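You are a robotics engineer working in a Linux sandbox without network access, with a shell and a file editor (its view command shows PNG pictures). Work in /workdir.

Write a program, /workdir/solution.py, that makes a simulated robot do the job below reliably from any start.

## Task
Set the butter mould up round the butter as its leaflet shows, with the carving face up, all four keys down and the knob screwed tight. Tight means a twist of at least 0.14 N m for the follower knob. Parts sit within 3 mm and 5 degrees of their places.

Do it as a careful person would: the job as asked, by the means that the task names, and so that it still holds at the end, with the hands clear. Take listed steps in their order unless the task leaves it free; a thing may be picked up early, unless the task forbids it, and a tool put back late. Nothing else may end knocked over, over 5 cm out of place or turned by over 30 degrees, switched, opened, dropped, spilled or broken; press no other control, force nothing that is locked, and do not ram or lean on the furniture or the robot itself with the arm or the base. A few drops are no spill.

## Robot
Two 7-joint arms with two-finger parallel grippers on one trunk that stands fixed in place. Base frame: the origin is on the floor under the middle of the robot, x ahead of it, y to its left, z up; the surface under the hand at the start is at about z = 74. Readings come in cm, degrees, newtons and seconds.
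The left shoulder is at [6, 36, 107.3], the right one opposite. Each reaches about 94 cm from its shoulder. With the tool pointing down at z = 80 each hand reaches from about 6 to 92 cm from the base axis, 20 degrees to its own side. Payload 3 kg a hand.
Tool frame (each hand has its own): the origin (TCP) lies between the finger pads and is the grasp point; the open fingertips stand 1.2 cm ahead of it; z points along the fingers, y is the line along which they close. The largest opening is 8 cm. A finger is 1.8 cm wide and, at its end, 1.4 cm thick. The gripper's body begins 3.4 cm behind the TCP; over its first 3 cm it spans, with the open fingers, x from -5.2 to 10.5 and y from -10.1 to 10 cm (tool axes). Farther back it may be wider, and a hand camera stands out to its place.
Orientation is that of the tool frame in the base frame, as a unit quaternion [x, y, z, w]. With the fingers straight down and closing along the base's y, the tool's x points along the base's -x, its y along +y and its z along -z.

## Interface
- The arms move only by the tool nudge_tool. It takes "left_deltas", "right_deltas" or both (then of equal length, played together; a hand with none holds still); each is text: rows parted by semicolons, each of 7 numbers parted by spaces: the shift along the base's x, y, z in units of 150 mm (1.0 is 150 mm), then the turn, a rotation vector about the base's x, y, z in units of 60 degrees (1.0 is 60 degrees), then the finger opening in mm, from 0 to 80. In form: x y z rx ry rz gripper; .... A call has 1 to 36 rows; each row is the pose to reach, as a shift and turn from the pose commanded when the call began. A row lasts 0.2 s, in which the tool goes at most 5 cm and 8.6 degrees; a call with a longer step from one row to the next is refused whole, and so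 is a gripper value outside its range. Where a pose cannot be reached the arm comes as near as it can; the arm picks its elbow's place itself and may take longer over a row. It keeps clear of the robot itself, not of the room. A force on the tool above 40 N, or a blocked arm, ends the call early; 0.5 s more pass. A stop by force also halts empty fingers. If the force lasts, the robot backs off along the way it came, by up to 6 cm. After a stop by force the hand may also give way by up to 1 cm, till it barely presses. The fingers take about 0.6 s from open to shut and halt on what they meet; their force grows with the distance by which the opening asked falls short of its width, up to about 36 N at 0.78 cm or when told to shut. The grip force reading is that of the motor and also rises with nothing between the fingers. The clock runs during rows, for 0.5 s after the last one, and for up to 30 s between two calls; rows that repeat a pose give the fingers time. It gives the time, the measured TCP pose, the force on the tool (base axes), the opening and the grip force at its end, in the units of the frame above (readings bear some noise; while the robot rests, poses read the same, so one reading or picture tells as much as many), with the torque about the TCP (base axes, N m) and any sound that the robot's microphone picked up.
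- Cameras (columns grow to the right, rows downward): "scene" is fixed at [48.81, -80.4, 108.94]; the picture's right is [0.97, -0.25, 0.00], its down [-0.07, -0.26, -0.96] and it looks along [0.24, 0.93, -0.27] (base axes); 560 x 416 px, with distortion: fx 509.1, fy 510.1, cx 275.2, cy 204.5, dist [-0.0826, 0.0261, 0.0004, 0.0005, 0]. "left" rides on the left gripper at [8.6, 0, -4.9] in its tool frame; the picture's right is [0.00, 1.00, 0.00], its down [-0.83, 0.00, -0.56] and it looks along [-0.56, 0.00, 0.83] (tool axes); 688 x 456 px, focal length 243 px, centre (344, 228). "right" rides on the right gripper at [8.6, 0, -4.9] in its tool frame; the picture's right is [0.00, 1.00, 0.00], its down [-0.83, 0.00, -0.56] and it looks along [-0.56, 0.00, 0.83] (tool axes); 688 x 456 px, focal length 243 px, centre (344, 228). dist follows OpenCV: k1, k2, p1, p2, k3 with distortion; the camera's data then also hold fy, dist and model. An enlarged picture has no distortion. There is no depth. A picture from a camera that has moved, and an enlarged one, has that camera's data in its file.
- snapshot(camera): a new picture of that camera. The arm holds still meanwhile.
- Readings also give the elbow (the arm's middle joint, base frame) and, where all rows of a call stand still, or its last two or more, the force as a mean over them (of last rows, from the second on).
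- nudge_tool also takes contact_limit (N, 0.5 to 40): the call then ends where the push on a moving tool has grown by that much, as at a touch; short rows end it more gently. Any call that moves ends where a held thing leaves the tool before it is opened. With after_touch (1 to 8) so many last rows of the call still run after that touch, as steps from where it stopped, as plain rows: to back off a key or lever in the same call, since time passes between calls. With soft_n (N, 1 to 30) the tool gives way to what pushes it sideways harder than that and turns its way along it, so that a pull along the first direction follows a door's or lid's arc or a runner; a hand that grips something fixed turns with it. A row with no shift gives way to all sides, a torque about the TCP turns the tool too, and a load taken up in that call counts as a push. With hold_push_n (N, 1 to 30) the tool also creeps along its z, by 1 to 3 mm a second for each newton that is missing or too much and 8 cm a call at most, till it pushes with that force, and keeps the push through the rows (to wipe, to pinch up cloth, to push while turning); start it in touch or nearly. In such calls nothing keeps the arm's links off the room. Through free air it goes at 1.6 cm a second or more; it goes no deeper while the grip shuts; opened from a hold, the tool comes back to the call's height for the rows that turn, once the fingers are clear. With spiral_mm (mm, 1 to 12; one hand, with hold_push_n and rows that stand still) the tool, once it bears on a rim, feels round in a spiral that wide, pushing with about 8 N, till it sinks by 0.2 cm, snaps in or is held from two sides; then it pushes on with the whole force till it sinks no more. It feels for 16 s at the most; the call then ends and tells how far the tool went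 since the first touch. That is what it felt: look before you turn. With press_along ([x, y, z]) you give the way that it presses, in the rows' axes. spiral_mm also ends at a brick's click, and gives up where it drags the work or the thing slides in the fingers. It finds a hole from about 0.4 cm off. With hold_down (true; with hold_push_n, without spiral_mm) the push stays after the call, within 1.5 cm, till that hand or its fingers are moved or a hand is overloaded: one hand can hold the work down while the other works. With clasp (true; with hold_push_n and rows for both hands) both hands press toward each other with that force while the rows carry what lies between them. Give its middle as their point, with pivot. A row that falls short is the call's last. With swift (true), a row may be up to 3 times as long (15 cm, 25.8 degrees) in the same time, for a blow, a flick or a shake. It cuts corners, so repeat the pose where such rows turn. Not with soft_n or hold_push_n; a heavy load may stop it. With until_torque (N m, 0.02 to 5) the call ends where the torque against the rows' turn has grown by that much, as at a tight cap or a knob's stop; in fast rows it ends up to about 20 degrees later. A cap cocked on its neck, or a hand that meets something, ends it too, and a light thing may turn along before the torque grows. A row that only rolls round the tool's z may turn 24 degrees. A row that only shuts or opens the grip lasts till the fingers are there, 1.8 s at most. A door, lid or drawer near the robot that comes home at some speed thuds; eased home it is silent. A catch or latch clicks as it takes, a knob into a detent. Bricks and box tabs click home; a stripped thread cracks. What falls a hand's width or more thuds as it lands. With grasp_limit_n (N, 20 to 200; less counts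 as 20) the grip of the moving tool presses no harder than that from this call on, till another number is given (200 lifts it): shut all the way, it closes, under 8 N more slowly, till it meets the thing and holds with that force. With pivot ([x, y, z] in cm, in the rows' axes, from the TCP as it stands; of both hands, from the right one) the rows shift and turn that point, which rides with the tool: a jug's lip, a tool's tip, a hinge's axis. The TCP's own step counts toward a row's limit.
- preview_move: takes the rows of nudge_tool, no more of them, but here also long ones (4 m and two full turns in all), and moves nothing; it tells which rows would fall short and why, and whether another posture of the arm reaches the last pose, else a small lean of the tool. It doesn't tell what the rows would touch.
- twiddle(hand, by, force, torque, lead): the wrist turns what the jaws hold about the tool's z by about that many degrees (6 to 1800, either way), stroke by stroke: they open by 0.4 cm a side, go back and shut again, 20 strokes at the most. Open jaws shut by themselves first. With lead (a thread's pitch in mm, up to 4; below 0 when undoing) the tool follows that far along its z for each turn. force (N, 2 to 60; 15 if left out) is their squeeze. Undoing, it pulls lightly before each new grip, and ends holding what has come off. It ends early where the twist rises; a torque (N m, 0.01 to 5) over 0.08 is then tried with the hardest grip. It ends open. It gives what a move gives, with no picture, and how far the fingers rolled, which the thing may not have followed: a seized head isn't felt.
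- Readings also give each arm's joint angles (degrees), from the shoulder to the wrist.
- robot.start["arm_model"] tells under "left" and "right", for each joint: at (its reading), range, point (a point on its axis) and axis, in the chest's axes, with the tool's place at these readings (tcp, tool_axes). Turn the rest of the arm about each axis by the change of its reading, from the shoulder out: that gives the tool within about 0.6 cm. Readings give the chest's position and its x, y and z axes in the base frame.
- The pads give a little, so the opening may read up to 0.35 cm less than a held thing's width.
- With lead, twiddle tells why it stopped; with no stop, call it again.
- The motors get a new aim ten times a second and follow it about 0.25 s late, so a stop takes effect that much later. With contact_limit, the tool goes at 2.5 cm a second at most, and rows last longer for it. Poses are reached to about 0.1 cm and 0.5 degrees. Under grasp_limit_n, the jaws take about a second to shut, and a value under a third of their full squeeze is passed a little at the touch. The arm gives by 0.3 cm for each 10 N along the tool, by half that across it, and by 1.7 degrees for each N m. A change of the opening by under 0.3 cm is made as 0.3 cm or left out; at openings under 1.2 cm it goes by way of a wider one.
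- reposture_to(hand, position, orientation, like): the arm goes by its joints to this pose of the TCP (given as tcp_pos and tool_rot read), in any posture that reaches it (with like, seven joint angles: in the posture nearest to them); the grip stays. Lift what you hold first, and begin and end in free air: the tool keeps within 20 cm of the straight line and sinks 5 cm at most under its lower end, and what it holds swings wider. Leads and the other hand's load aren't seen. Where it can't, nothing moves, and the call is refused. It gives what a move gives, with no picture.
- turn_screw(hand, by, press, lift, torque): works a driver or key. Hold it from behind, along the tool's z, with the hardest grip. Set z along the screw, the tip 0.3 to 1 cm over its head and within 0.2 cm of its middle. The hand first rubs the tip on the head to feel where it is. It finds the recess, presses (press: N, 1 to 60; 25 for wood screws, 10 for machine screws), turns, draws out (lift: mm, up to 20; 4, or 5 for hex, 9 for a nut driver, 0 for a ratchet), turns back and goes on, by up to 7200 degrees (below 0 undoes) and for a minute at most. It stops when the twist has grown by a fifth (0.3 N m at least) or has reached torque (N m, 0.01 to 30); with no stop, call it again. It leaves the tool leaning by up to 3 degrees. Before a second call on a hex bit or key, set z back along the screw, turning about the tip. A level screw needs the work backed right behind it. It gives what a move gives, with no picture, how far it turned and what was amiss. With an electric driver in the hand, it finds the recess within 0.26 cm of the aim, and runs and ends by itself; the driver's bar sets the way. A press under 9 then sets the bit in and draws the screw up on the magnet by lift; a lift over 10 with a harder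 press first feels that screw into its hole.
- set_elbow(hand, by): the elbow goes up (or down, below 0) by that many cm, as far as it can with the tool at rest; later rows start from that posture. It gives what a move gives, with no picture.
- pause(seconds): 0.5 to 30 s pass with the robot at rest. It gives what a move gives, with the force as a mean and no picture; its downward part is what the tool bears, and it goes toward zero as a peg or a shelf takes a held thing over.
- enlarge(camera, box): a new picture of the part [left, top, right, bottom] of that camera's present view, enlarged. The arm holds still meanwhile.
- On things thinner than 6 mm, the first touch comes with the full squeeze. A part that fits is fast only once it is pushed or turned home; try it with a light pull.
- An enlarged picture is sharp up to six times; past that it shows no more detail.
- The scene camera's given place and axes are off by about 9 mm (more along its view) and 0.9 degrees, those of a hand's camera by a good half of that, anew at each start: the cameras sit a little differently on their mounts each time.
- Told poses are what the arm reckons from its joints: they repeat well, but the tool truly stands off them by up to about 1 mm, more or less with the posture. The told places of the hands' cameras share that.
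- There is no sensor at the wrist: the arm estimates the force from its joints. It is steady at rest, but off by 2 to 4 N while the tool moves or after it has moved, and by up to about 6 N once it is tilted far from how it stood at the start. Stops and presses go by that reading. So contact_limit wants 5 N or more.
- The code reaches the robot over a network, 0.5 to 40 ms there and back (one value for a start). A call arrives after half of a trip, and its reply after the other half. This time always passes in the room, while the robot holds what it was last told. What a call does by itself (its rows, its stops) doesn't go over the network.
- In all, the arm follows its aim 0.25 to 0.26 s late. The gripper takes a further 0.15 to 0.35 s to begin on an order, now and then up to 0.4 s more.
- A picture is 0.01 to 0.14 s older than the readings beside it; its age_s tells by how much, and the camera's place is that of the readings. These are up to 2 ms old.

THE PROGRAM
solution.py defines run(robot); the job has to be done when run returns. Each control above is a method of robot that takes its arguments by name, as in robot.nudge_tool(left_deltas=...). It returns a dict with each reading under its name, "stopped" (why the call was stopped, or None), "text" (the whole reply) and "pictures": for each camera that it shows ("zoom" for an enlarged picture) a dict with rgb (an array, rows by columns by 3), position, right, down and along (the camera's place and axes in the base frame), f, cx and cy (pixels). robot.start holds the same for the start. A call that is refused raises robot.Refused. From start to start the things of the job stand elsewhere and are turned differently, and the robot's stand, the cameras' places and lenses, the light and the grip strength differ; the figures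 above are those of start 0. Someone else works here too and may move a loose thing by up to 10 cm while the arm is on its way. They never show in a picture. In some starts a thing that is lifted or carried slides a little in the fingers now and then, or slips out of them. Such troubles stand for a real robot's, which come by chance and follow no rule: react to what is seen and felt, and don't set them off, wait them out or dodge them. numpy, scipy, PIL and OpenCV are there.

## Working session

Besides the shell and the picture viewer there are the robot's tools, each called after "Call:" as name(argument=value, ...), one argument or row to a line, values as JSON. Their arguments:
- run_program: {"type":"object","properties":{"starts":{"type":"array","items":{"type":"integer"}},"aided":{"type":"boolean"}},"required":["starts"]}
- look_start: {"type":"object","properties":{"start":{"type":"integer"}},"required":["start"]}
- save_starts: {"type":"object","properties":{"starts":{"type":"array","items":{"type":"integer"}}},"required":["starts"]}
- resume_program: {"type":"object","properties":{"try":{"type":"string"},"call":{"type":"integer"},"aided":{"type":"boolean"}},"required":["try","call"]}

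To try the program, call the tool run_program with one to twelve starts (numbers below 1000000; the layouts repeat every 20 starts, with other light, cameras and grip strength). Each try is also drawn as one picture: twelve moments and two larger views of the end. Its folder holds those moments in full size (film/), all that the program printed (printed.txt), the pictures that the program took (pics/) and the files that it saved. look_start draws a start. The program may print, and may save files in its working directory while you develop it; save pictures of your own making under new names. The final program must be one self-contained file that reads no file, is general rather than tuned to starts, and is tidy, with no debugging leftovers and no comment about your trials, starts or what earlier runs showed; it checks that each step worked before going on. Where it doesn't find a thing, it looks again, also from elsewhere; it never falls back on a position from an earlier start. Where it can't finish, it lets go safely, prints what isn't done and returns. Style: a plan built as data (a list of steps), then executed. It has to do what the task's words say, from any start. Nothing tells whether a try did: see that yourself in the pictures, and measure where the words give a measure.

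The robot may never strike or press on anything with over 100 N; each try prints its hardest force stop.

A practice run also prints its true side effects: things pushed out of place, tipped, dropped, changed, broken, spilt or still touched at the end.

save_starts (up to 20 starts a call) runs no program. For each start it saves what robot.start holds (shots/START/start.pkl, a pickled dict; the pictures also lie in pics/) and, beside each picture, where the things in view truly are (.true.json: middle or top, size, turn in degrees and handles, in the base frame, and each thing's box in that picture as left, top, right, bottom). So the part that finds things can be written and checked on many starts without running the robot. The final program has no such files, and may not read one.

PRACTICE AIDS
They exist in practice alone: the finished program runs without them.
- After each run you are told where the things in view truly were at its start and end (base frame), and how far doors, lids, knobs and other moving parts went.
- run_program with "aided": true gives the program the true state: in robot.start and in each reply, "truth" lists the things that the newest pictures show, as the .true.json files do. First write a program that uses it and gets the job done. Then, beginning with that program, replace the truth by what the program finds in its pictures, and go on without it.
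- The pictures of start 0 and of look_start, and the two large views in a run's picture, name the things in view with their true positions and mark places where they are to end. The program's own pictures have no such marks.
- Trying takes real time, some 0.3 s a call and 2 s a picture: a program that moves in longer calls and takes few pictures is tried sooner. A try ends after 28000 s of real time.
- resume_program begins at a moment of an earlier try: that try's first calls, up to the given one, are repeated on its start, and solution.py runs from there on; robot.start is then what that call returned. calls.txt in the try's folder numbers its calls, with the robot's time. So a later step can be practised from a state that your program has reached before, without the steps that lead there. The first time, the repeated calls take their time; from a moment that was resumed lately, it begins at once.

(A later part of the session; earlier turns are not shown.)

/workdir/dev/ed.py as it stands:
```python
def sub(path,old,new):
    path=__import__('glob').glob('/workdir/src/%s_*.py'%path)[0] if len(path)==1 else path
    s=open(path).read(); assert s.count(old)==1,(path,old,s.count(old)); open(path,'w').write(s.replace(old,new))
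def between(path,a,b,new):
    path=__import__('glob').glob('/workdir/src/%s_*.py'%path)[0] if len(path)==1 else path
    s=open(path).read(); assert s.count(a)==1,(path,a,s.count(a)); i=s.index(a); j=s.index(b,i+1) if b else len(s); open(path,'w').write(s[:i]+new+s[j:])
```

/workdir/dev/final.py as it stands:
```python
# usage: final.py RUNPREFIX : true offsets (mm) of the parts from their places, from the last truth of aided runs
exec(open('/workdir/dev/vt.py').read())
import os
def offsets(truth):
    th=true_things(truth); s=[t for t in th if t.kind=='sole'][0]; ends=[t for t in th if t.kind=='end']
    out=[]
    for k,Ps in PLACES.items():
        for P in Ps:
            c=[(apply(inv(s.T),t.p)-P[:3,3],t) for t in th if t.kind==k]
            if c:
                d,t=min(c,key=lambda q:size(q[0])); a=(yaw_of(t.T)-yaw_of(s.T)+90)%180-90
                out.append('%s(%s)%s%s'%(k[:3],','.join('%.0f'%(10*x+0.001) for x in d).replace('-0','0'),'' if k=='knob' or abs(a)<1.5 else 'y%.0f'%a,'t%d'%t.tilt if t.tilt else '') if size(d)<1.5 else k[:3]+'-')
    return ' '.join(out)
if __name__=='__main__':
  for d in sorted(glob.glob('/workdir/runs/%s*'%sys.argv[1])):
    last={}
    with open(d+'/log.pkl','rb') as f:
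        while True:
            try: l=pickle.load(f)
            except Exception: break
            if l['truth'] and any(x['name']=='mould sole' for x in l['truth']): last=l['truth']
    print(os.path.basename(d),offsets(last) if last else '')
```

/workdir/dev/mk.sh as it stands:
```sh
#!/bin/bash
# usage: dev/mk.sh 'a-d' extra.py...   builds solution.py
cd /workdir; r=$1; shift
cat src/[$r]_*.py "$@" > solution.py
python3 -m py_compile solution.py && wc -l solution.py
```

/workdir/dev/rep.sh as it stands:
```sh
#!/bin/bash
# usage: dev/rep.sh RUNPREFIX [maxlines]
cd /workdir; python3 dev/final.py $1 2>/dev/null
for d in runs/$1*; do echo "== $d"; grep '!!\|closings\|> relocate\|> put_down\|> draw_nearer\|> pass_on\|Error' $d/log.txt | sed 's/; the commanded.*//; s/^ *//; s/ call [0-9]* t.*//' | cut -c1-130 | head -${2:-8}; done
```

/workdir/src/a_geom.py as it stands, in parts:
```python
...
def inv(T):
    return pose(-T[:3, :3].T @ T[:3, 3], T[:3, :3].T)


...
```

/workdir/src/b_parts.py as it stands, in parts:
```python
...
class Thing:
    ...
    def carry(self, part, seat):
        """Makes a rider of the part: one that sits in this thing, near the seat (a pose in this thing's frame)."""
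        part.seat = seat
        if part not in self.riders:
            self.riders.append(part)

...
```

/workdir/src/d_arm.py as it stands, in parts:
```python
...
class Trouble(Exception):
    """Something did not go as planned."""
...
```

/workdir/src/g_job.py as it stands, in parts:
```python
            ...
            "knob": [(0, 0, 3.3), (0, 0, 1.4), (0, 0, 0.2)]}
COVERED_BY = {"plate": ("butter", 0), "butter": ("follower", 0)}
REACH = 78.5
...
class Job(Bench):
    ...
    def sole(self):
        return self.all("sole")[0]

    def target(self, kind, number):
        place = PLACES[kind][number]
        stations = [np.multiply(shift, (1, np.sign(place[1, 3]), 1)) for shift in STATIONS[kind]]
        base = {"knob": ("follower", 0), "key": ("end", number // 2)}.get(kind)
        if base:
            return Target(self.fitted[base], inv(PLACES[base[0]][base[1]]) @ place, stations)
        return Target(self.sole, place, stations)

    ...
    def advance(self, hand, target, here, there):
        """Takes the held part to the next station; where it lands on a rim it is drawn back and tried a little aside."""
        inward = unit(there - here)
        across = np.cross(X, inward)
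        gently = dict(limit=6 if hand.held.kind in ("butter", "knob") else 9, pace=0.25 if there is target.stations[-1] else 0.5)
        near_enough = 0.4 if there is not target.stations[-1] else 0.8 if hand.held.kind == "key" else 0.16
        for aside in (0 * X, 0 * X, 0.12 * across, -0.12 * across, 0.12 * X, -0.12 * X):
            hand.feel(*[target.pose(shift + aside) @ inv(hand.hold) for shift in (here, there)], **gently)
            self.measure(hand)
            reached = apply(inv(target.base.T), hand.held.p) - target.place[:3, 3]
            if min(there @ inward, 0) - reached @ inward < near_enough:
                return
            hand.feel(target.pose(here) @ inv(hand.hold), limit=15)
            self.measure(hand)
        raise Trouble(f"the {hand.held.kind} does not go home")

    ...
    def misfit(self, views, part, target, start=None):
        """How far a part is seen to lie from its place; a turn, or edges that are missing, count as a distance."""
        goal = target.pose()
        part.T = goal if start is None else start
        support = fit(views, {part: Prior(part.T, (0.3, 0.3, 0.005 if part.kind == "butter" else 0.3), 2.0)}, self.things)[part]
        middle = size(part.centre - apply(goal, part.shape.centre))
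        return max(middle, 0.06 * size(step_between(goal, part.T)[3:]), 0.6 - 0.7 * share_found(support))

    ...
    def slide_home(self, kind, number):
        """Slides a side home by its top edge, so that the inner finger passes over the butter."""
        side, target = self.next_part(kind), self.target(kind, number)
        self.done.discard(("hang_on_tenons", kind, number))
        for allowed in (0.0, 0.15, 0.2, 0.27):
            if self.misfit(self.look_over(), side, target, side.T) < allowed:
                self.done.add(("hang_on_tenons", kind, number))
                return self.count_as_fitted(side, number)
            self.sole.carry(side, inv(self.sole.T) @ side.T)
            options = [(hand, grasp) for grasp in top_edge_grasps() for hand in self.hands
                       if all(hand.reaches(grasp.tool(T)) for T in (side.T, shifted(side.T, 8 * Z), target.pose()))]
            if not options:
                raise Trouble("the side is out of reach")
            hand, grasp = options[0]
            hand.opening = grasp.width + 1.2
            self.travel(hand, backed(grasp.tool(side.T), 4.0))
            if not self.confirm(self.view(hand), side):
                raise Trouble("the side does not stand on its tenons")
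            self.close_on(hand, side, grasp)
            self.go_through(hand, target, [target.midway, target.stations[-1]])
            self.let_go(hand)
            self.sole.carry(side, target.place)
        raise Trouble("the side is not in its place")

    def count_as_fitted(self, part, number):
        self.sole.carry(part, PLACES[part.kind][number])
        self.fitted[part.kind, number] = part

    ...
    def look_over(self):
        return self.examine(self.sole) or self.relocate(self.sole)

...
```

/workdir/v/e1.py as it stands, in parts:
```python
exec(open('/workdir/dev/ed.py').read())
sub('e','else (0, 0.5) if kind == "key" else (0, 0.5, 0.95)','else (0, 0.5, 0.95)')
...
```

View /workdir/v/show.png

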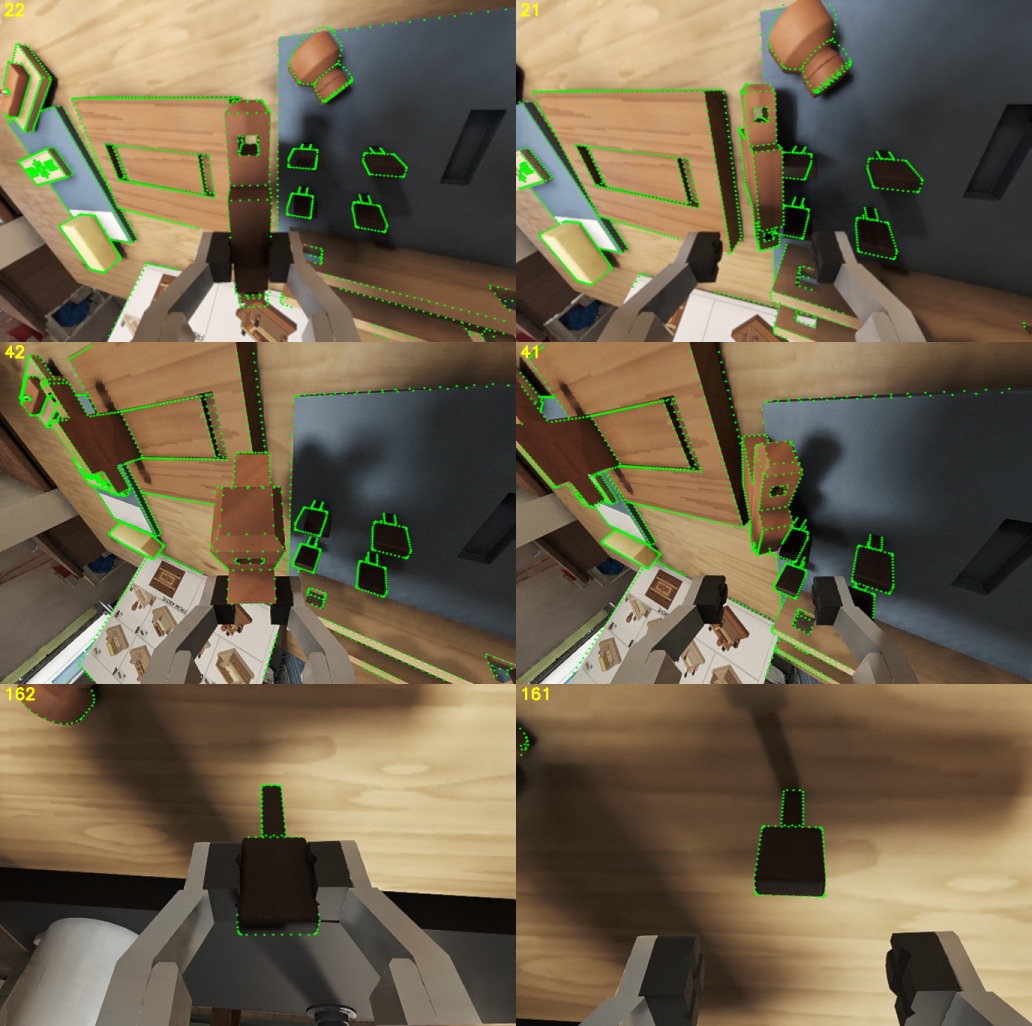

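```bash
cd /workdir; python3 - <<'E'
exec(open('/workdir/dev/ed.py').read())
sub('g','''        near_enough = 0.4 if there is not target.stations[-1] else 0.8 if hand.held.kind == "key" else 0.16
''','''        near_enough = HOME_WITHIN.get(hand.held.kind, 0.16) if there is target.stations[-1] else 0.4
''')
sub('g','''COVERED_BY = ''','''HOME_WITHIN = {"key": 0.8, "butter": 0.4}
COVERED_BY = ''')
E
cat dev/drop.py v/p.py; sed -n 1,175p src/b_parts.py | sed -n '1,47p;57,160p' | cut -c1-180
```

```text
# ======== stress: drop parts on the way
import random
RND=random.Random(); D={'left':None,'seen':set()}
_pick=Job.pick
def pick(s,part,target):
    D['left']=None
    if id(part) not in D['seen'] and RND.random()<PDROP.get(part.kind,PDROP['*']):
        D['next']=RND.choice([RND.uniform(2.5,9),RND.uniform(9,50)])
    else: D['next']=None
    D['seen'].add(id(part)); return _pick(s,part,target)
Job.pick=pick
_close=Job.close_on
def close_on(s,hand,part,grasp):
    _close(s,hand,part,grasp); D['left']=D.get('next'); D['next']=None
Job.close_on=close_on
_follow=Hand.follow
def follow(s,poses,**o):
    if s.held and D['left'] is not None:
        at=s.aim
        for i,T in enumerate(poses):
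            D['left']-=size((T-at)[:3,3]); at=T
            if D['left']<0:
                D['left']=None
                if 'contact_limit' in o and T[2,3]<s.aim[2,3]: break
                st=_follow(s,poses[:i+1],**o)
                if st: return st
                log('!! DROP',fmt(s.held)); s.opening=min(8,s.gap+1.2); _follow(s,[s.aim]); _follow(s,[shifted(s.aim,2.5*Z)]); s.opening=0; _follow(s,[s.aim])
                return 'dropped it'
    return _follow(s,poses,**o)
Hand.follow=follow
PDROP={'*':0.75,'key':0.5,'butter':0.0}


# ---------------------------------------------------------------- the parts
# Each has its origin in the middle of its foot and its x along the mould's length.

def sole_shape():
    solids = [box(12, 9.2, (0, 1.8)), box(6.98, 3.01, (1.8, 2.5))]
    for s in (-1, 1):
        solids += [box(12, (3.01 * s, 9.2 * s), (1.8, 2.8)), box((8.82 * s, 12 * s), 3.01, (1.8, 2.8))]
    return Shape(solids, 0.6)


def end_shape():
    solids = [Solid(np.vstack([corners(0.9, 3.0, (0.2, 7.4)), corners(0.7, 2.8, (0, 0.2))]))]
    z = (4.4, 6.2)
    for s in (-1, 1):
        solids += [box(0.9, (3.0 * s, 4.47 * s), z), box((0.42 * s, 0.9 * s), (4.47, 5.31), z),
                   box((0.42 * s, 0.9 * s), (-4.47, -5.31), z),
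                   Solid(np.vstack([corners(0.9, (5.31 * s, 6.2 * s), z), corners(0.6, (6.2 * s, 6.6 * s), (4.7, 5.9))]))]
    return Shape(solids, 0.35)


def side_shape():
    z = (3.3, 5.3)
    solids = [box(10.8, 0.7, (0, z[0])), box(10.8, 0.7, (z[1], 6.4)), box(6.9, 0.7, z)]
    solids += [box((8.9 * s, 10.8 * s), 0.7, z) for s in (-1, 1)]
    return Shape(solids, 0.5)


def key_shape():
    shaft = Solid(np.vstack([corners(0.4, 0.4, (0.25, 2.8)), corners(0.2, 0.2, (0, 0.25))]))
    return Shape([shaft, rounded_box(1.1, 0.4, (2.8, 5.6), 0.12)], 0.25)


def plate_shape():
    def leaf(stalk, tip, width):
        a, b = np.r_[stalk, 1.15], np.r_[tip, 1.15]
        aside = width * unit(np.cross(Z, b - a))
        sides = ((0, 0), (0.3, 0.9), (0.62, 0.95), (1, 0), (0.62, -0.95), (0.3, -0.9))
        return np.array([a + (b - a) * u + aside * v for u, v in sides]), Z

    marks = [leaf(0.35 * d, 2.1 * d, 0.4) for d in circle(1, 0, 8)[:, :2]]
    marks += [leaf((s * x, 0), (s * (x + 1.05), t * 1.03), 0.31)
              for x in (2.45, 3.33, 4.2, 5.08) for s in (-1, 1) for t in (-1, 1)]
    return Shape([box(6.89, 2.9, (0, 1.11))], 0.5, marks)



def knob_shape():
    foot = lathe((1.1, 0), (1.2, 0.1), (1.2, 1.0), (1.02, 1.6))
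    head = lathe((1.02, 1.6), (1.72, 2.3), (1.8, 2.5), (1.78, 3.7), (1.6, 4.05), (1.25, 4.25), (0.5, 4.4))
    return Shape([foot, head], 0.3, [(circle(0.48, 0, 12), -Z)])


def leaflet_shape():
    return Shape([Solid(np.vstack([corners(21, (0, 0.3), (0, 0.05)), corners(21, (13.4, 13.7), (26.45, 26.5))]))], 1.0)


UPRIGHT = (np.eye(3), 180)
ANY_WAY_UP = [(rot(Y, pitch) @ rot(X, roll), 360) for pitch in range(-66, 67, 22) for roll in range(0, 181, 30)] + [(rot(Y, 90), 360)]


class Kind:
    """What a sort of thing is like: its shape, the hue that sets a patch of it off, and how it may rest.

    A rest is an orientation, and the range of headings (from that one on) over which it looks different.
    """

    def __init__(self, shape, hue, contrast, patch=None, rests=(UPRIGHT,)):
        self.shape, self.hue, self.contrast, self.rests = shape, hue, contrast, rests
        self.patch = shape.corners if patch is None else patch


KINDS = {
    "sole": Kind(sole_shape(), "red", 0.08),
    "rack": Kind(Shape([box(12.5, 14.5, (0, 1.8))], 0.8), "blue", 0.3),
    "board": Kind(Shape([box(9, 14.5, (0, 1.2))], 0.8), "blue", 0.3),
    "leaflet": Kind(leaflet_shape(), "white", 0.25, corners(21, (0, 2), (0, 4)), [(rot(Z, -130), 80)]),
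    "end": Kind(end_shape(), "red", 0.15, corners(0.9, 3, (0, 7.4)), [UPRIGHT, (rot(Y, 90), 360)]),
    "side": Kind(side_shape(), "red", 0.15, rests=[UPRIGHT, (rot(X, 90), 360)]),
    "key": Kind(key_shape(), "dark", 0.6, corners(1.1, 0.4, (2.8, 5.6)), [UPRIGHT, (rot(X, 90), 360), (rot(Y, 82), 360)]),
    "plate": Kind(plate_shape(), "dark", 0.25, corners(6, 1, 1.15 + np.array([0, 0.01]))),
    "butter": Kind(butter_shape(), "yellow", 0.2),
    "follower": Kind(follower_shape(), "red", 0.12, corners(5, 1.1, (1.05, 2.4))),
    "knob": Kind(knob_shape(), "red", 0.15, rests=[(np.eye(3), 1), (rot(X, 85), 360), (rot(X, 180), 1)]),
}

FITTINGS = ("sole", "rack", "board", "leaflet")

# Where the parts stand in their rack, and where they belong on the sole.
RACK_SLOTS = {"end": [flat(x, -5.5, 0.8) for x in (-3, -9)],
              "side": [flat(0, y, 0.8) for y in (6.5, 12)],
              "key": [flat(x, y, 0.4) for y in (-5, 0) for x in (9.5, 3.5)]}
PLACES = {"end": [flat(x, 0, 1.8) for x in (-7.9, 7.9)],
          "plate": [flat(0, 0, 2.5)],
          "butter": [flat(0, 0, 3.7)],
          "side": [flat(0, y, 2.8) for y in (-3.72, 3.72)],
          "key": [flat(x, y, 5.2) for x in (-7.9, 7.9) for y in (-4.89, 4.89)],
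          "follower": [flat(0, 0, 7.9)],
          "knob": [flat(0, 0, 10.5)]}

# How far a part may shift and turn in its seat, along and about its own axes.
PLAY = {"end": ((0.03, 0.03, 0.01), (0.1, 1.5, 0.3)),
        "plate": ((0.07, 0.07, 0.01), (0.05, 0.05, 0.7)),
        "butter": ((0.12, 0.12, 0.02), (0.05, 0.05, 1.0)),
        "side": ((0.12, 0.06, 0.01), (1.0, 0.05, 0.3)),
        "key": ((0.1, 0.1, 0.02), (4.0, 4.0, 2.0)),
        "follower": ((0.1, 0.1, 0.04), (0.2, 0.2, 1.0)),
        "knob": ((0.12, 0.12, 0.05), (0.5, 0.5, 0.01))}


class Thing:
    def __init__(self, kind, T):
        self.kind, self.shape, self.T = kind, KINDS[kind].shape, T
        self.riders, self.seat = [], None

    def carry(self, part, seat):
        """Makes a rider of the part: one that sits in this thing, near the seat (a pose in this thing's frame)."""
        part.seat = seat
        if part not in self.riders:
            self.riders.append(part)

    def move_to(self, T):
        for rider in self.riders:
            rider.T = T @ inv(self.T) @ rider.T
        self.T = T

    def copy_at(self, T):
        copy = Thing(self.kind, self.T)
        for rider in self.riders:
            copy.carry(Thing(rider.kind, rider.T), rider.seat)
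        copy.move_to(T)
        return copy

    def shape_with_riders(self):
        return Shape([Solid(apply(inv(self.T) @ t.T, s.corners)) for t in [self] + self.riders for s in t.shape.solids], 0.8)

    @property
    def p(self):
        return self.T[:3, 3]

    @property
    def centre(self):
        return apply(self.T, self.shape.centre)


def bodies(things):
    return [(t.shape, t.T) for t in things]


# ---------------------------------------------------------------- the gripper, in its tool frame
```

```bash
cd /workdir; python3 - <<'E'
exec(open('/workdir/dev/ed.py').read())
sub('g','''        for allowed in (0.0, 0.15, 0.2, 0.27):
            if self.misfit(self.look_over(), side, target, side.T) < allowed:
                self.done.add(("hang_on_tenons", kind, number))
                return self.count_as_fitted(side, number)
            self.sole.carry(side, inv(self.sole.T) @ side.T)
''','''        self.misfit(self.look_over(), side, target, side.T)
        for allowed in (0.15, 0.2, 0.27):
            self.sole.carry(side, inv(self.sole.T) @ side.T)
''')
sub('g','''            self.sole.carry(side, target.place)
        raise Trouble("the side is not in its place")''','''            self.sole.carry(side, target.place)
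            if self.misfit(self.look_over(), side, target, side.T) < allowed:
                self.done.add(("hang_on_tenons", kind, number))
                return self.count_as_fitted(side, number)
        raise Trouble("the side is not in its place")''')
E
echo "PDROP={'*':0.0,'key':0.5,'follower':0.9,'knob':0.9}" > v/p.py; dev/mk.sh a-h dev/hooks.py v/p.py dev/drop.py
```

```text
2065 solution.py
```

Call:
run_program(
  starts=[160,162,165,167,171,174],
  aided=true,
)

```text
start 160: the program ran to its end; ended at 2299 s after 986 calls; force stops 1, the hardest at 40 N; side effects: none; picture: runs/068_start160/film.png
truly, at the start (base frame, cm): mould sole middle [74.6, -0.9, 75.4], turned -90.0 degrees; mould end middle [65.7, 34.4, 78.5], turned -91.0 degrees; mould side middle [77.6, 25.3, 78.0], turned -91.0 degrees; mould end middle [65.6, 28.4, 78.5], turned -91.0 degrees; mould side middle [83.1, 25.2, 78.0], turned -91.0 degrees; mould key middle [71.1, 21.8, 77.2], turned -91.0 degrees; mould key middle [71.0, 15.8, 77.2], turned -91.0 degrees; mould key middle [66.1, 21.9, 77.2], turned -91.0 degrees; mould key middle [66.0, 15.9, 77.2], turned -91.0 degrees; carved print plate middle [71.3, -25.4, 75.8], turned -89.0 degrees; butter block middle [79.2, -21.8, 77.4], turned -93.0 degrees; mould follower middle [56.5, -28.2, 76.8], turned -39.0 degrees; follower knob middle [60.2, 16.2, 77.6], turned 74.0 degrees; mould parts board middle [71.3, -25.4, 74.6], turned -89.0 degrees
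truly, at the end (base frame, cm): mould sole middle [63.3, -1.4, 75.4], turned -91.0 degrees; mould end middle [63.3, 6.5, 79.5], turned 89.0 degrees; mould side middle [67.1, -1.5, 80.0], turned -91.0 degrees; mould end middle [63.2, -9.3, 79.5], turned 90.0 degrees; mould side middle [59.4, -1.4, 80.0], turned -91.0 degrees; mould key middle [58.4, 6.6, 82.0], turned 89.0 degrees; mould key middle [68.3, 6.4, 82.0], turned -91.0 degrees; mould key middle [58.3, -9.3, 82.0], turned 89.0 degrees; mould key middle [68.1, -9.3, 82.0], turned 89.0 degrees; carved print plate middle [63.3, -1.4, 77.1], turned -91.0 degrees; butter block middle [62.9, -1.4, 79.8], turned -90.0 degrees; mould follower middle [63.3, -1.4, 83.5], turned -91.0 degrees; follower knob middle [47.9, 16.0, 75.6], turned -92.0 degrees; striped shirt middle [72.2, 54.6, 77.0], its own corners (two of the hem, then the upper outer ends) [[73.3, 51.4, 74.9], [74.0, 54.0, 74.1], [80.8, 60.4, 74.1], [62.2, 51.9, 74.2]], the middle of its top edge [70.5, 58.9, 74.2], 21% lying open; mould rack middle [71.1, 25.3, 74.9], turned -90.0 degrees; mould parts board middle [71.3, -25.4, 74.6], turned -89.0 degrees
fit part plate 0: the right hand stopped in row 5 (right hand): the held thing left the tool; the commanded pose is now the measured one
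fit part key 0: the left hand dropped it
fit part key 0: the key cannot be found
fit part key 0: the key cannot be found
fit part key 1: the left hand dropped it
fit part key 1: the key does not go home
fit part key 1: the key does not go home
fit part follower 0: the right hand dropped it
fit part knob 0: the left hand dropped it
fit part knob 0: the fingers missed the knob
fit part knob 0: the fingers missed the knob
fit part knob 0: the fingers missed the knob
fit part knob 0: the fingers missed the knob
Not done: fit part knob 0; inspect

start 162: the program ran to its end; ended at 1550 s after 738 calls; force stops 0; side effects: none; picture: runs/068_start162/film.png
truly, at the start (base frame, cm): mould sole middle [74.1, -0.3, 75.4], turned -100.0 degrees; mould end middle [66.6, 37.2, 78.5], turned -92.0 degrees; mould side middle [78.3, 27.8, 78.0], turned -92.0 degrees; mould end middle [66.4, 31.2, 78.5], turned -92.0 degrees; mould side middle [83.8, 27.6, 78.0], turned -92.0 degrees; mould key middle [71.6, 24.5, 77.2], turned -92.0 degrees; mould key middle [71.5, 18.5, 77.2], turned -92.0 degrees; mould key middle [66.6, 24.7, 77.2], turned -92.0 degrees; mould key middle [66.5, 18.7, 77.2], turned -92.0 degrees; carved print plate middle [69.1, -35.7, 75.8], turned -27.0 degrees; butter block middle [87.9, -25.2, 76.8], turned 91.0 degrees; mould follower middle [52.5, -29.9, 76.4], turned -11.0 degrees; follower knob middle [59.7, 19.0, 77.6], turned -74.0 degrees; mould parts board middle [71.4, -27.5, 74.6], turned -88.0 degrees; mould rack middle [71.8, 28.0, 74.9], turned -92.0 degrees; striped shirt middle [72.1, 54.6, 77.0], its own corners (two of the hem, then the upper outer ends) [[73.3, 51.4, 74.9], [74.0, 54.0, 74.1], [80.8,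 60.4, 74.1], [62.2, 51.9, 74.2]], the middle of its top edge [70.5, 59.0, 74.2], 21% lying open
truly, at the end (base frame, cm): mould sole middle [65.0, -0.3, 75.4], turned -100.0 degrees; mould end middle [66.5, 7.5, 79.5], turned 80.0 degrees; mould side middle [68.8, -1.0, 80.0], turned -101.0 degrees; mould end middle [63.6, -8.1, 79.5], turned 79.0 degrees; mould side middle [61.3, 0.4, 80.0], turned -101.0 degrees; mould key middle [61.6, 8.4, 82.0], turned 79.0 degrees; mould key middle [71.4, 6.7, 82.0], turned -101.0 degrees; mould key middle [58.7, -7.2, 82.0], turned -101.0 degrees; mould key middle [68.4, -9.0, 82.0], turned -101.0 degrees; mould follower middle [65.0, -0.4, 83.5], turned -99.0 degrees; follower knob middle [65.0, -0.4, 86.7], turned 110.0 degrees; striped shirt middle [72.1, 54.6, 77.0], its own corners (two of the hem, then the upper outer ends) [[73.3, 51.4, 74.9], [74.0, 54.0, 74.1], [80.8, 60.4, 74.1], [62.2, 51.9, 74.2]], the middle of its top edge [70.5, 59.0, 74.2], 21% lying open; mould rack middle [71.8, 27.9, 74.9], turned -92.0 degrees; mould parts board middle [71.3, -27.5, 74.6], turned -88.0 degrees
fit part key 1: the left hand dropped it
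fit part follower 0: the right hand dropped it
fit part knob 0: the left hand dropped it
The mould is set up.

start 165: the program ran to its end; ended at 1048 s after 469 calls; force stops 0; side effects: none; picture: runs/068_start165/film.png
truly, at the start (base frame, cm): mould sole middle [72.1, -8.1, 75.4], turned -88.0 degrees; mould end middle [65.5, 31.0, 78.5], turned -90.0 degrees; mould side middle [77.5, 22.0, 78.0], turned -90.0 degrees; mould end middle [65.5, 25.0, 78.5], turned -90.0 degrees; mould side middle [83.0, 22.0, 78.0], turned -90.0 degrees; mould key middle [71.0, 18.5, 77.2], turned -90.0 degrees; mould key middle [71.0, 12.5, 77.2], turned -90.0 degrees; mould key middle [66.0, 18.5, 77.2], turned -90.0 degrees; mould key middle [66.0, 12.5, 77.2], turned -90.0 degrees; carved print plate middle [73.4, -36.3, 75.8], turned -81.0 degrees; butter block middle [83.2, -34.7, 77.4], turned -81.0 degrees; mould follower middle [54.1, -31.1, 76.4], turned 34.0 degrees; follower knob middle [52.0, 16.8, 75.7], turned -127.0 degrees; mould rack middle [71.0, 22.0, 74.9], turned -90.0 degrees; mould parts board middle [73.4, -36.3, 74.6], turned -81.0 degrees
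truly, at the end (base frame, cm): mould sole middle [58.8, -7.0, 75.4], turned -88.0 degrees; mould end middle [58.5, 1.0, 79.5], turned 92.0 degrees; mould side middle [62.6, -6.8, 80.0], turned -88.0 degrees; mould end middle [59.0, -14.9, 79.5], turned -88.0 degrees; mould side middle [54.9, -7.0, 80.0], turned -88.0 degrees; mould key middle [53.6, 0.8, 82.0], turned 92.0 degrees; mould key middle [63.5, 1.1, 82.0], turned -88.0 degrees; mould key middle [54.1, -15.0, 82.0], turned 92.0 degrees; mould key middle [63.9, -14.7, 82.0], turned -88.0 degrees; butter block middle [58.8, -7.0, 79.8], turned -88.0 degrees; mould follower middle [58.8, -6.8, 83.5], turned 94.0 degrees; follower knob middle [58.8, -6.8, 86.7], turned -57.0 degrees; striped shirt middle [72.2, 49.6, 77.0], its own corners (two of the hem, then the upper outer ends) [[73.3, 46.4, 74.9], [74.0, 49.0, 74.1], [80.8, 55.4, 74.1], [62.2, 46.9, 74.2]], the middle of its top edge [70.5, 53.9, 74.2], 21% lying open; mould parts board middle [73.4, -36.3, 74.6], turned -81.0 degrees; mould rack middle [71.0, 22.0, 74.9], turned -90.0 degrees
fit part key 0: the left hand dropped it
fit part knob 0: the left hand dropped it
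The mould is set up.

start 167: the program ran to its end; ended at 1227 s after 539 calls; force stops 0; side effects: none; picture: runs/068_start167/film.png
truly, at the start (base frame, cm): mould sole middle [79.4, -5.7, 75.4], turned -13.0 degrees; mould end middle [70.2, 30.7, 78.5], turned -89.0 degrees; mould side middle [82.2, 21.8, 78.0], turned -89.0 degrees; mould end middle [70.2, 24.7, 78.5], turned -89.0 degrees; mould side middle [87.7, 21.8, 78.0], turned -89.0 degrees; mould key middle [75.8, 18.2, 77.2], turned -89.0 degrees; mould key middle [75.8, 12.2, 77.2], turned -89.0 degrees; mould key middle [70.8, 18.2, 77.2], turned -89.0 degrees; mould key middle [70.8, 12.2, 77.2], turned -89.0 degrees; carved print plate middle [75.0, -33.8, 75.8], turned -83.0 degrees; butter block middle [86.8, -34.4, 77.4], turned 119.0 degrees; mould follower middle [58.8, -30.3, 76.5], turned 41.0 degrees; follower knob middle [62.9, 17.1, 77.6], turned 86.0 degrees; mould rack middle [75.7, 21.7, 74.9], turned -89.0 degrees; mould parts board middle [75.9, -31.1, 74.6], turned -89.0 degrees; striped shirt middle [77.2, 49.6, 77.0], its own corners (two of the hem, then the upper outer ends) [[78.3, 46.4, 74.9], [79.0, 49.0, 74.1], [85.8, 55.4, 74.1], [67.2, 46.8, 74.2]], the middle of its top edge [75.5, 53.9, 74.2], 21% lying open
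truly, at the end (base frame, cm): mould sole middle [60.7, -5.1, 75.4], turned -13.0 degrees; mould end middle [53.0, -3.2, 79.5], turned -14.0 degrees; mould side middle [61.6, -1.4, 80.0], turned -14.0 degrees; mould end middle [68.4, -6.9, 79.5], turned -14.0 degrees; mould side middle [59.8, -8.8, 80.0], turned -14.0 degrees; mould key middle [51.9, -8.0, 82.0], turned -14.0 degrees; mould key middle [54.2, 1.6, 82.0], turned -14.0 degrees; mould key middle [67.2, -11.7, 82.0], turned 166.0 degrees; mould key middle [69.5, -2.1, 82.0], turned -14.0 degrees; butter block middle [60.7, -5.2, 79.8], turned 166.0 degrees; mould follower middle [60.7, -5.1, 83.5], turned 168.0 degrees; follower knob middle [60.7, -5.1, 86.7], turned -21.0 degrees; striped shirt middle [77.2, 49.6, 77.0], its own corners (two of the hem, then the upper outer ends) [[78.3, 46.4, 74.9], [79.0, 49.0, 74.1], [85.8, 55.4, 74.1], [67.2, 46.8, 74.2]], the middle of its top edge [75.5, 53.9, 74.2], 21% lying open; mould parts board middle [75.9, -31.1, 74.6], turned -89.0 degrees
fit part key 0: the left hand dropped it
fit part key 1: the left hand dropped it
fit part follower 0: the right hand dropped it
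The mould is set up.

start 171: the program ran to its end; ended at 871 s after 294 calls; force stops 0; side effects: none; picture: runs/068_start171/film.png
truly, at the start (base frame, cm): mould sole middle [75.0, -15.6, 75.4], turned -2.0 degrees; mould end middle [73.0, 25.5, 78.5], turned -99.0 degrees; mould side middle [83.5, 14.8, 78.0], turned -99.0 degrees; mould end middle [72.1, 19.6, 78.5], turned -99.0 degrees; mould side middle [88.9, 14.0, 78.0], turned -99.0 degrees; mould key middle [76.5, 12.3, 77.2], turned -99.0 degrees; mould key middle [75.6, 6.4, 77.2], turned -99.0 degrees; mould key middle [71.6, 13.1, 77.2], turned -99.0 degrees; mould key middle [70.7, 7.2, 77.2], turned -99.0 degrees; carved print plate middle [76.0, -36.0, 75.8], turned -90.0 degrees; butter block middle [88.5, -35.9, 77.4], turned 45.0 degrees; mould follower middle [57.6, -41.0, 76.4], turned 55.0 degrees; follower knob middle [58.4, 10.4, 75.7], turned 152.0 degrees; mould parts board middle [76.0, -36.0, 74.6], turned -90.0 degrees; mould rack middle [77.1, 15.8, 74.9], turned -99.0 degrees
truly, at the end (base frame, cm): mould sole middle [57.3, -9.2, 75.4], turned 0.0 degrees; mould end middle [49.4, -9.2, 79.5], turned 0.0 degrees; mould side middle [83.5, 14.8, 78.0], turned -99.0 degrees; mould end middle [65.2, -9.3, 79.5], turned -1.0 degrees; mould side middle [88.9, 14.0, 78.0], turned -99.0 degrees; mould key middle [76.5, 12.3, 77.2], turned -99.0 degrees; mould key middle [75.6, 6.4, 77.2], turned -99.0 degrees; mould key middle [71.6, 13.1, 77.2], turned -99.0 degrees; mould key middle [70.7, 7.2, 77.2], turned -99.0 degrees; carved print plate middle [57.3, -9.2, 77.1], turned 180.0 degrees; butter block middle [92.1, -38.2, 77.1], turned 57.0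 degrees; mould follower middle [57.6, -41.0, 76.4], turned 55.0 degrees; follower knob middle [58.4, 10.4, 75.7], turned 152.0 degrees; striped shirt middle [77.2, 44.6, 77.0], its own corners (two of the hem, then the upper outer ends) [[78.3, 41.4, 74.9], [79.0, 44.0, 74.1], [85.8, 50.4, 74.1], [67.2, 41.8, 74.2]], the middle of its top edge [75.5, 48.9, 74.2], 21% lying open; mould parts board middle [76.0, -36.0, 74.6], turned -90.0 degrees
fit part butter 0: the butter has slipped out
fit part butter 0: the butter has slipped out
fit part butter 0: the butter has slipped out
fit part butter 0: the butter has slipped out
fit part butter 0: the butter has slipped out
Not done: fit part butter 0; hang on tenons side 0; slide home side 0; hang on tenons side 1; slide home side 1; fit part key 0; fit part key 1; fit part key 2; fit part key 3; fit part follower 0; fit part knob 0; inspect

start 174: the program ran to its end; ended at 1205 s after 534 calls; force stops 0; side effects: none; picture: runs/068_start174/film.png
truly, at the start (base frame, cm): mould sole middle [77.1, -4.4, 75.4], turned -88.0 degrees; mould end middle [71.2, 39.1, 78.5], turned -89.0 degrees; mould side middle [83.3, 30.3, 78.0], turned -89.0 degrees; mould end middle [71.3, 33.1, 78.5], turned -89.0 degrees; mould side middle [88.8, 30.3, 78.0], turned -89.0 degrees; mould key middle [76.9, 26.7, 77.2], turned -89.0 degrees; mould key middle [76.9, 20.7, 77.2], turned -89.0 degrees; mould key middle [71.9, 26.6, 77.2], turned -89.0 degrees; mould key middle [71.9, 20.6, 77.2], turned -89.0 degrees; carved print plate middle [78.3, -30.5, 75.8], turned -84.0 degrees; butter block middle [90.4, -32.4, 77.4], turned -41.0 degrees; mould follower middle [65.2, -26.1, 76.8], turned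 -10.0 degrees; follower knob middle [59.1, 20.8, 76.2], turned -134.0 degrees; mould parts board middle [78.3, -30.5, 74.6], turned -84.0 degrees; mould rack middle [76.8, 30.2, 74.9], turned -89.0 degrees
truly, at the end (base frame, cm): mould sole middle [65.1, 0.5, 75.4], turned -88.0 degrees; mould end middle [64.8, 8.4, 79.5], turned 92.0 degrees; mould side middle [68.9, 0.6, 80.0], turned -88.0 degrees; mould end middle [65.3, -7.4, 79.5], turned 92.0 degrees; mould side middle [61.3, 0.3, 80.0], turned -88.0 degrees; mould key middle [59.9, 8.2, 82.0], turned 91.0 degrees; mould key middle [69.8, 8.5, 82.0], turned -88.0 degrees; mould key middle [60.4, -7.6, 82.0], turned 92.0 degrees; mould key middle [70.2, -7.3, 82.0], turned -88.0 degrees; butter block middle [65.1, 0.3, 79.8], turned 92.0 degrees; mould follower middle [65.1, 0.4, 83.5], turned -87.0 degrees; follower knob middle [65.1, 0.4, 86.7], turned -164.0 degrees; striped shirt middle [77.2, 54.6, 77.0], its own corners (two of the hem, then the upper outer ends) [[78.3, 51.4, 74.9], [79.0, 54.0, 74.1], [85.8, 60.4, 74.1], [67.2, 51.8, 74.2]], the middle of its top edge [75.5, 58.9, 74.2], 21% lying open; mould rack middle [77.6, 30.2, 74.9], turned -89.0 degrees; mould parts board middle [78.3, -30.5, 74.6], turned -84.0 degrees
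fit part key 1: the left hand dropped it
fit part key 3: the left hand dropped it
fit part follower 0: the right hand dropped it
fit part knob 0: the left hand dropped it
The mould is set up.
```

```bash
cd /workdir; dev/rep.sh 068 0 | grep -v "^=="; awk '/> fit_part butter/{p=1} p' runs/068_start171/log.txt | grep -v "misfit\|examine \[.*sole" | cut -c1-250 | head -60
```

```text
068_start160 end(0,-1,0) end(0,0,0) pla(0,0,0) but(0,-4,0) sid(1,-2,0) sid(0,1,0) key(0,-1,0) key(0,0,0) key(1,0,0) key(-1,0,0) fol(0,0,0) kno-
068_start162 end(0,1,0) end(0,0,0)t1 pla(0,1,0) but(0,1,0) sid(0,0,0) sid(0,1,0) key(-1,0,0) key(-1,2,0) key(0,-1,0)t1 key(1,0,0)t1 fol(1,0,0) kno(1,0,0)
068_start165 end(-1,0,0)t1 end(0,-1,0) pla(1,-1,0) but(0,0,0) sid(-1,-2,0) sid(-1,1,0) key(-1,0,0)t1 key(0,1,0)t1 key(-1,-1,0) key(0,-1,0) fol(-2,0,0)y2 kno(-2,0,0)
068_start167 end(0,1,0) end(0,0,0) pla(1,0,0) but(0,-1,0) sid(0,-1,0) sid(0,1,0) key(0,1,0) key(1,2,0) key(-1,-1,0) key(0,0,0) fol(0,0,0) kno(0,0,0)
068_start171 end(0,0,0) end(0,-1,0) pla(0,0,0) but- sid- sid- key- key- key- key- fol- kno-
068_start174 end(0,0,0) end(0,-1,0) pla(0,0,0) but(2,0,0) sid(1,-1,0) sid(0,1,0) key(0,0,0) key(1,1,0) key(0,-1,0) key(1,-1,0) fol(1,0,0) kno(1,0,0)
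 > fit_part butter 0 call 96 t 210.0
  examine [v34,v35] butter@[ 88.47 -35.85  77.39]/45/t0 but 148/173 true[ 0.03 -0.05  0.01] 
  choose_pick butter@[ 88.47 -35.85  77.39]/45/t0 [right,G(p[0.  0.  2.3] z[ 0.17  0.   -0.98] y[0. 1. 0.] w5.4 r4 o8.0)] J[ 71.05   5.57  51.08 -48.8 ] 
  confirm v36 True butter@[ 88.47 -35.85  77.4 ]/45/t0 step[-0.    0.    0.01 -0.02  0.03  0.04] but 228/259 true[ 0.03 -0.05 -0.  ] 
  confirm v37 True butter@[ 88.47 -35.86  77.44]/45/t0 step[-0.01 -0.01  0.04  0.05  0.13 -0.02] but 223/259 true[ 0.03 -0.04 -0.04] 
  closings 33N n2 5.46>5.33/3.4 5.46>5.49/1.4
  !! measure_hold the butter has slipped out
 > recover call 119 t 245.8
  grip right 6.68 gap 6.67 N 0.2
  > inspect call 122 t 252.4
 > fit_part butter 0 call 126 t 259.6
  examine [v41,v42] butter@[ 88.57 -35.89  77.42]/45/t0 but 150/171 true[ 0.03 -0.01 -0.02] 
  choose_pick butter@[ 88.57 -35.89  77.42]/45/t0 [right,G(p[0.  0.  2.3] z[ 0.17  0.   -0.98] y[0. 1. 0.] w5.4 r4 o8.0)] J[ 71.14   5.31  51.46 -48.14] 
  confirm v43 True butter@[ 88.56 -35.88  77.43]/45/t0 step[-0.01  0.01  0.01  0.05 -0.01  0.03] but 228/257 true[ 0.04 -0.02 -0.03] 
  confirm v44 True butter@[ 88.55 -35.9   77.45]/45/t0 step[-0.01 -0.02  0.02  0.02  0.07 -0.02] but 226/258 true[ 0.05 -0.   -0.05] 
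  closings 33N n1 5.46>5.33/3.7
  measure_hold v45 tcp[0.65 0.02 2.08] lean[-0.13 -0.01 -0.99] but 6/20 true[ 0.6   0.29 -1.68] 
  !! measure_hold the butter has slipped out
 > recover call 148 t 299.4
  grip right 6.62 gap 6.63 N 0.1
  > inspect call 151 t 305.8
 > fit_part butter 0 call 155 t 313.7
  examine None butter@[57.25 -9.69 76.13]/-1/t0 but 73/90 true[ 30.55 -26.11   1.27] 
  > relocate butter@[57.25 -9.69 76.13]/-1/t0 call 159 t 326.2
   best_in butter 0.58 butter@[56.9  -9.92 77.62]/-0/t4 
   best_in butter 0.68 butter@[56.65 -9.78 80.24]/-1/t110 (45s)
   examine [v53,v54] butter@[55.91 -9.82 78.91]/-1/t119 but 40/145 true[ 31.89 -25.98  -1.51] 
  choose_pick butter@[55.91 -9.82 78.91]/-1/t119 [right,G(p[0.   0.95 2.1 ] z[-0. -1.  0.] y[ 0.  0. -1.] w4.2 r12 o7.299999999999983)] J[ 46.61  43.4   22.29 -12.39] (40s)
  > draw_nearer butter@[55.91 -9.82 78.91]/-1/t119 call 167 t 371.3
  confirm v55 True butter@[56.12 -9.66 78.4 ]/-1/t120 step[ 0.19  0.15 -0.5   0.45 -1.95 -0.71] but 94/167 true[ 31.68 -26.14  -1.  ] 
  confirm v56 True butter@[56.21 -9.62 78.33]/-1/t121 step[ 0.11  0.02 -0.04  0.87  1.56  0.54] but 126/185 true[ 31.59 -26.18  -0.93] 
  choose_pick butter@[56.21 -9.62 78.33]/-1/t121 [right,G(p[0.   0.95 2.1 ] z[-0. -1.  0.] y[ 0.  0. -1.] w4.2 r20 o7.6999999999999815)] J[47.07 25.78 21.09  4.56] (41s)
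  > draw_nearer butter@[56.21 -9.62 78.33]/-1/t121 call 171 t 409.7
  confirm v57 False butter@[56.21 -9.62 78.33]/-1/t121 step[-0.12  0.17 -0.4  -2.66  0.67  0.26] but 46/57 true[ 31.59 -26.18  -0.93] 
  > relocate butter@[56.21 -9.62 78.33]/-1/t121 call 173 t 440.8
   best_in butter 0.61 butter@[ 57.58 -10.04  77.85]/-0/t4 (3s)
   best_in butter 0.74 butter@[ 56.61 -10.52  80.46]/-1/t90 (50s)
   examine None butter@[ 56.61 -10.52  80.46]/-1/t90 but 59/153 true[ 31.19 -25.28  -3.06] 
   best_in butter 0.89 butter@[ 87.89 -35.76  77.29]/49/t2 (4s)
   best_in butter 0.91 butter@[ 87.88 -35.75  77.36]/49/t1 
   examine [v66,v67] butter@[ 87.85 -35.71  77.43]/49/t0 but 148/172 true[-0.05 -0.09 -0.03] 
  choose_pick butter@[ 87.85 -35.71  77.43]/49/t0 [right,G(p[0.  0.  2.3] z[ 0.17  0.   -0.98] y[0. 1. 0.] w5.4 r4 o8.0)] J[ 70.53   6.18  49.28 -52.42] 
  confirm v68 True butter@[ 87.83 -35.71  77.43]/49/t0 step[-0.02 -0.   -0.01  0.03 -0.02  0.04] but 225/258 true[-0.03 -0.09 -0.03] 
  confirm v69 True butter@[ 87.82 -35.73  77.45]/49/t0 step[-0.02 -0.02  0.02  0.08  0.   -0.04] but 224/259 true[-0.02 -0.07 -0.05] 
  closings 33N n1 5.46>5.33/3.6
  measure_hold v70 tcp[0.76 0.04 2.01] lean[-0.16 -0.02 -0.99] but 7/18 true[ 0.7   0.54 -1.83] 
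  !! measure_hold the butter has slipped out
 > recover call 213 t 545.6
  grip right 6.62 gap 6.63 N 0.0
  > inspect call 216 t 552.0
 > fit_part butter 0 call 220 t 559.1
  examine None butter@[57.2  -9.6  76.13]/-1/t0 but 74/90 true[ 34.9  -28.6    0.97] 
  > relocate butter@[57.2  -9.6  76.13]/-1/t0 call 224 t 572.3
   best_in butter 0.60 butter@[57.46 -9.9  77.32]/-1/t0 
   best_in butter 0.70 butter@[58.45 -9.75 79.3 ]/179/t66 (51s)
   examine [v78,v79] butter@[58.35 -9.79 78.66]/-1/t60 but 62/172 true[ 33.75 -28.41  -1.56] 
  choose_pick butter@[58.35 -9.79 78.66]/-1/t60 [right,G(p[ 0.   -0.95  2.1 ] z[0. 1. 0.] y[ 0.  0. -1.] w4.2 r-16 o7.449999999999983)] J[  48.93   31.67   24.34 -182.32] (47s)
  > draw_nearer butter@[58.35 -9.79 78.66]/-1/t60 call 232 t 617.2
  confirm v80 True butter@[58.33 -9.78 78.63]/-1/t60 step[-0.02  0.01 -0.04  0.13 -0.3  -0.08] but 120/174 true[ 33.77 -28.42  -1.53] 
  confirm v81 True butter@[58.07 -9.62 78.24]/-1/t59 step[-0.26  0.17 -0.42  0.96  0.45  0.13] but 112/153 true[ 34.03 -28.58  -1.14] 
```

```bash
cd /workdir; for d in runs/06[1-8]*; do awk -v d=${d#runs/} '/choose_pick butter/{match($0,/ r-?[0-9]+ /); r=substr($0,RSTART,RLENGTH)} /closings/{c=$2" "$3" "$4" "$5; getline n; sub(/^ */,"",n); print d, r, c, "|", substr(n,1,48)}' $d/log.txt; done | cut -c1-140
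```

```text
063_start100  r0  27N n9 5.33>5.21/3.1 5.34>5.38/1.8 | measure_hold v47 tcp[-0.07  0.04  2.41] lean[-0.
063_start101  r0  34N n9 5.33>5.20/3.7 5.34>5.38/2.8 | measure_hold v42 tcp[-0.02  0.01  2.45] lean[ 0.
063_start103  r0  29N n13 5.34>5.20/3.5 5.34>5.38/1.2 | measure_hold v38 tcp[ 0.02 -0.05  2.31] lean[ 0.
063_start104  r0  32N n8 5.35>5.22/3.4 5.36>5.39/2.3 | measure_hold v40 tcp[0.04 0.   2.4 ] lean[-0. -0
063_start105  r0  31N n12 5.31>5.21/3.8 5.31>5.32/1.3 | measure_hold v40 tcp[-0.07 -0.    2.4 ] lean[ 0.
063_start42  r0  22N n2 5.03>5.12/3.0 5.18>5.19/1.6 | measure_hold v63 tcp[-0.01  0.02  2.63] lean[-0.
064_start106  r0  43N n9 5.33>5.18/4.2 5.34>5.36/2.5 | measure_hold v56 tcp[0.08 0.02 2.38] lean[-0. -0
064_start110  r0  31N n9 5.33>5.21/3.5 5.34>5.38/2.5 | measure_hold v55 tcp[-0.05  0.02  2.38] lean[ 0.
064_start121  r0  26N n10 5.35>5.23/3.4 5.35>5.38/1.7 | measure_hold v63 tcp[-0.03 -0.    2.3 ] lean[-0.
065_start113  r0  24N n1 5.18>5.21/3.7  | measure_hold v38 tcp[-0.04 -0.    2.49] lean[-0.
065_start115  r4  29N n2 5.46>5.36/3.5 5.46>5.47/1.9 | !! measure_hold the butter has slipped out
065_start115  r0  29N n14 5.23>5.08/4.7 5.25>5.26/0.7 | !! measure_hold the butter has slipped out
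065_start115  r0  29N n15 5.21>5.11/3.6 5.23>5.26/0.7 | measure_hold v52 tcp[0.   0.03 2.32] lean[-0. -0
065_start117  r0  39N n23 5.34>5.19/3.8 5.35>5.30/2.4 | measure_hold v38 tcp[0.07 0.04 2.36] lean[ 0. -0
065_start118  r0  30N n14 5.23>5.10/3.3 5.24>5.27/2.2 | measure_hold v41 tcp[-0.02  0.01  2.36] lean[ 0.
065_start119  r0  28N n13 5.32>5.23/3.1 5.33>5.36/1.2 | measure_hold v50 tcp[-0.03 -0.02  2.47] lean[ 0.
065_start126  r0  24N n2 5.03>5.17/4.5 5.18>5.30/1.9 | measure_hold v42 tcp[-0.    0.01  2.5 ] lean[-0.
065_start128  r0  28N n11 5.35>5.22/3.1 5.35>5.38/2.6 | measure_hold v40 tcp[-0.02  0.01  2.36] lean[-0.
065_start130  r0  36N n41 5.27>5.18/4.4 5.27>5.26/2.6 | measure_hold v50 tcp[-0.04  0.03  2.31] lean[ 0.
065_start141  r0  26N n25 5.29>5.14/5.4 5.29>5.32/1.1 | measure_hold v42 tcp[-0.06  0.03  2.31] lean[-0.
067_start146  r0  35N n21 5.32>5.21/3.4 5.32>5.32/1.9 | measure_hold v60 tcp[-0.19 -0.    2.42] lean[-0.
067_start148  r0  32N n10 5.33>5.23/3.4 5.33>5.38/2.2 | measure_hold v65 tcp[-0.05 -0.02  2.5 ] lean[-0.
067_start150  r0  36N n51 5.26>5.24/3.0 5.26>5.26/2.4 | measure_hold v38 tcp[ 0.76 -0.04  2.31] lean[ 0.
067_start150  r0  36N n24 5.29>5.19/4.2 5.29>5.25/2.6 | measure_hold v49 tcp[0.43 0.01 0.59] lean[-0.26 
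067_start150  r0  36N n20 5.18>5.16/3.5 5.19>5.18/2.9 | grip right 6.40 gap 6.45 N 0.0
067_start153  r0  41N n55 5.11>4.98/4.0 5.11>5.11/1.2 | measure_hold v59 tcp[-0.2  -0.02  2.44] lean[-0.
067_start157  r0  37N n21 5.32>5.18/4.0 5.32>5.33/2.5 | measure_hold v61 tcp[-0.09  0.02  2.39] lean[-0.
068_start160  r0  27N n19 5.30>5.21/3.1 5.31>5.35/2.4 | measure_hold v60 tcp[0.21 0.01 2.39] lean[-0. -0
068_start162  r0  41N n46 5.27>5.19/4.2 5.28>5.29/2.1 | measure_hold v40 tcp[-0.15 -0.03  2.55] lean[-0.
068_start165  r0  24N n1 5.18>5.21/3.3  | measure_hold v38 tcp[ 0.04 -0.02  2.38] lean[-0.
068_start167  r0  42N n8 5.35>5.20/3.8 5.36>5.38/2.6 | measure_hold v38 tcp[-0.01  0.05  2.4 ] lean[-0.
068_start171  r4  33N n2 5.46>5.33/3.4 5.46>5.49/1.4 | !! measure_hold the butter has slipped out
068_start171  r4  33N n1 5.46>5.33/3.7  | measure_hold v45 tcp[0.65 0.02 2.08] lean[-0.13 
068_start171  r4  33N n1 5.46>5.33/3.6  | measure_hold v70 tcp[0.76 0.04 2.01] lean[-0.16 
068_start171  r-16  33N n1 4.26>4.31/3.4  | !! measure_hold the butter has slipped out
068_start171  r-24  33N n1 4.26>4.37/3.3  | !! measure_hold the butter has slipped out
068_start174  r0  24N n1 5.18>4.88/16.0  | measure_hold v38 tcp[ 1.26 -0.02  2.79] lean[-0.
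```

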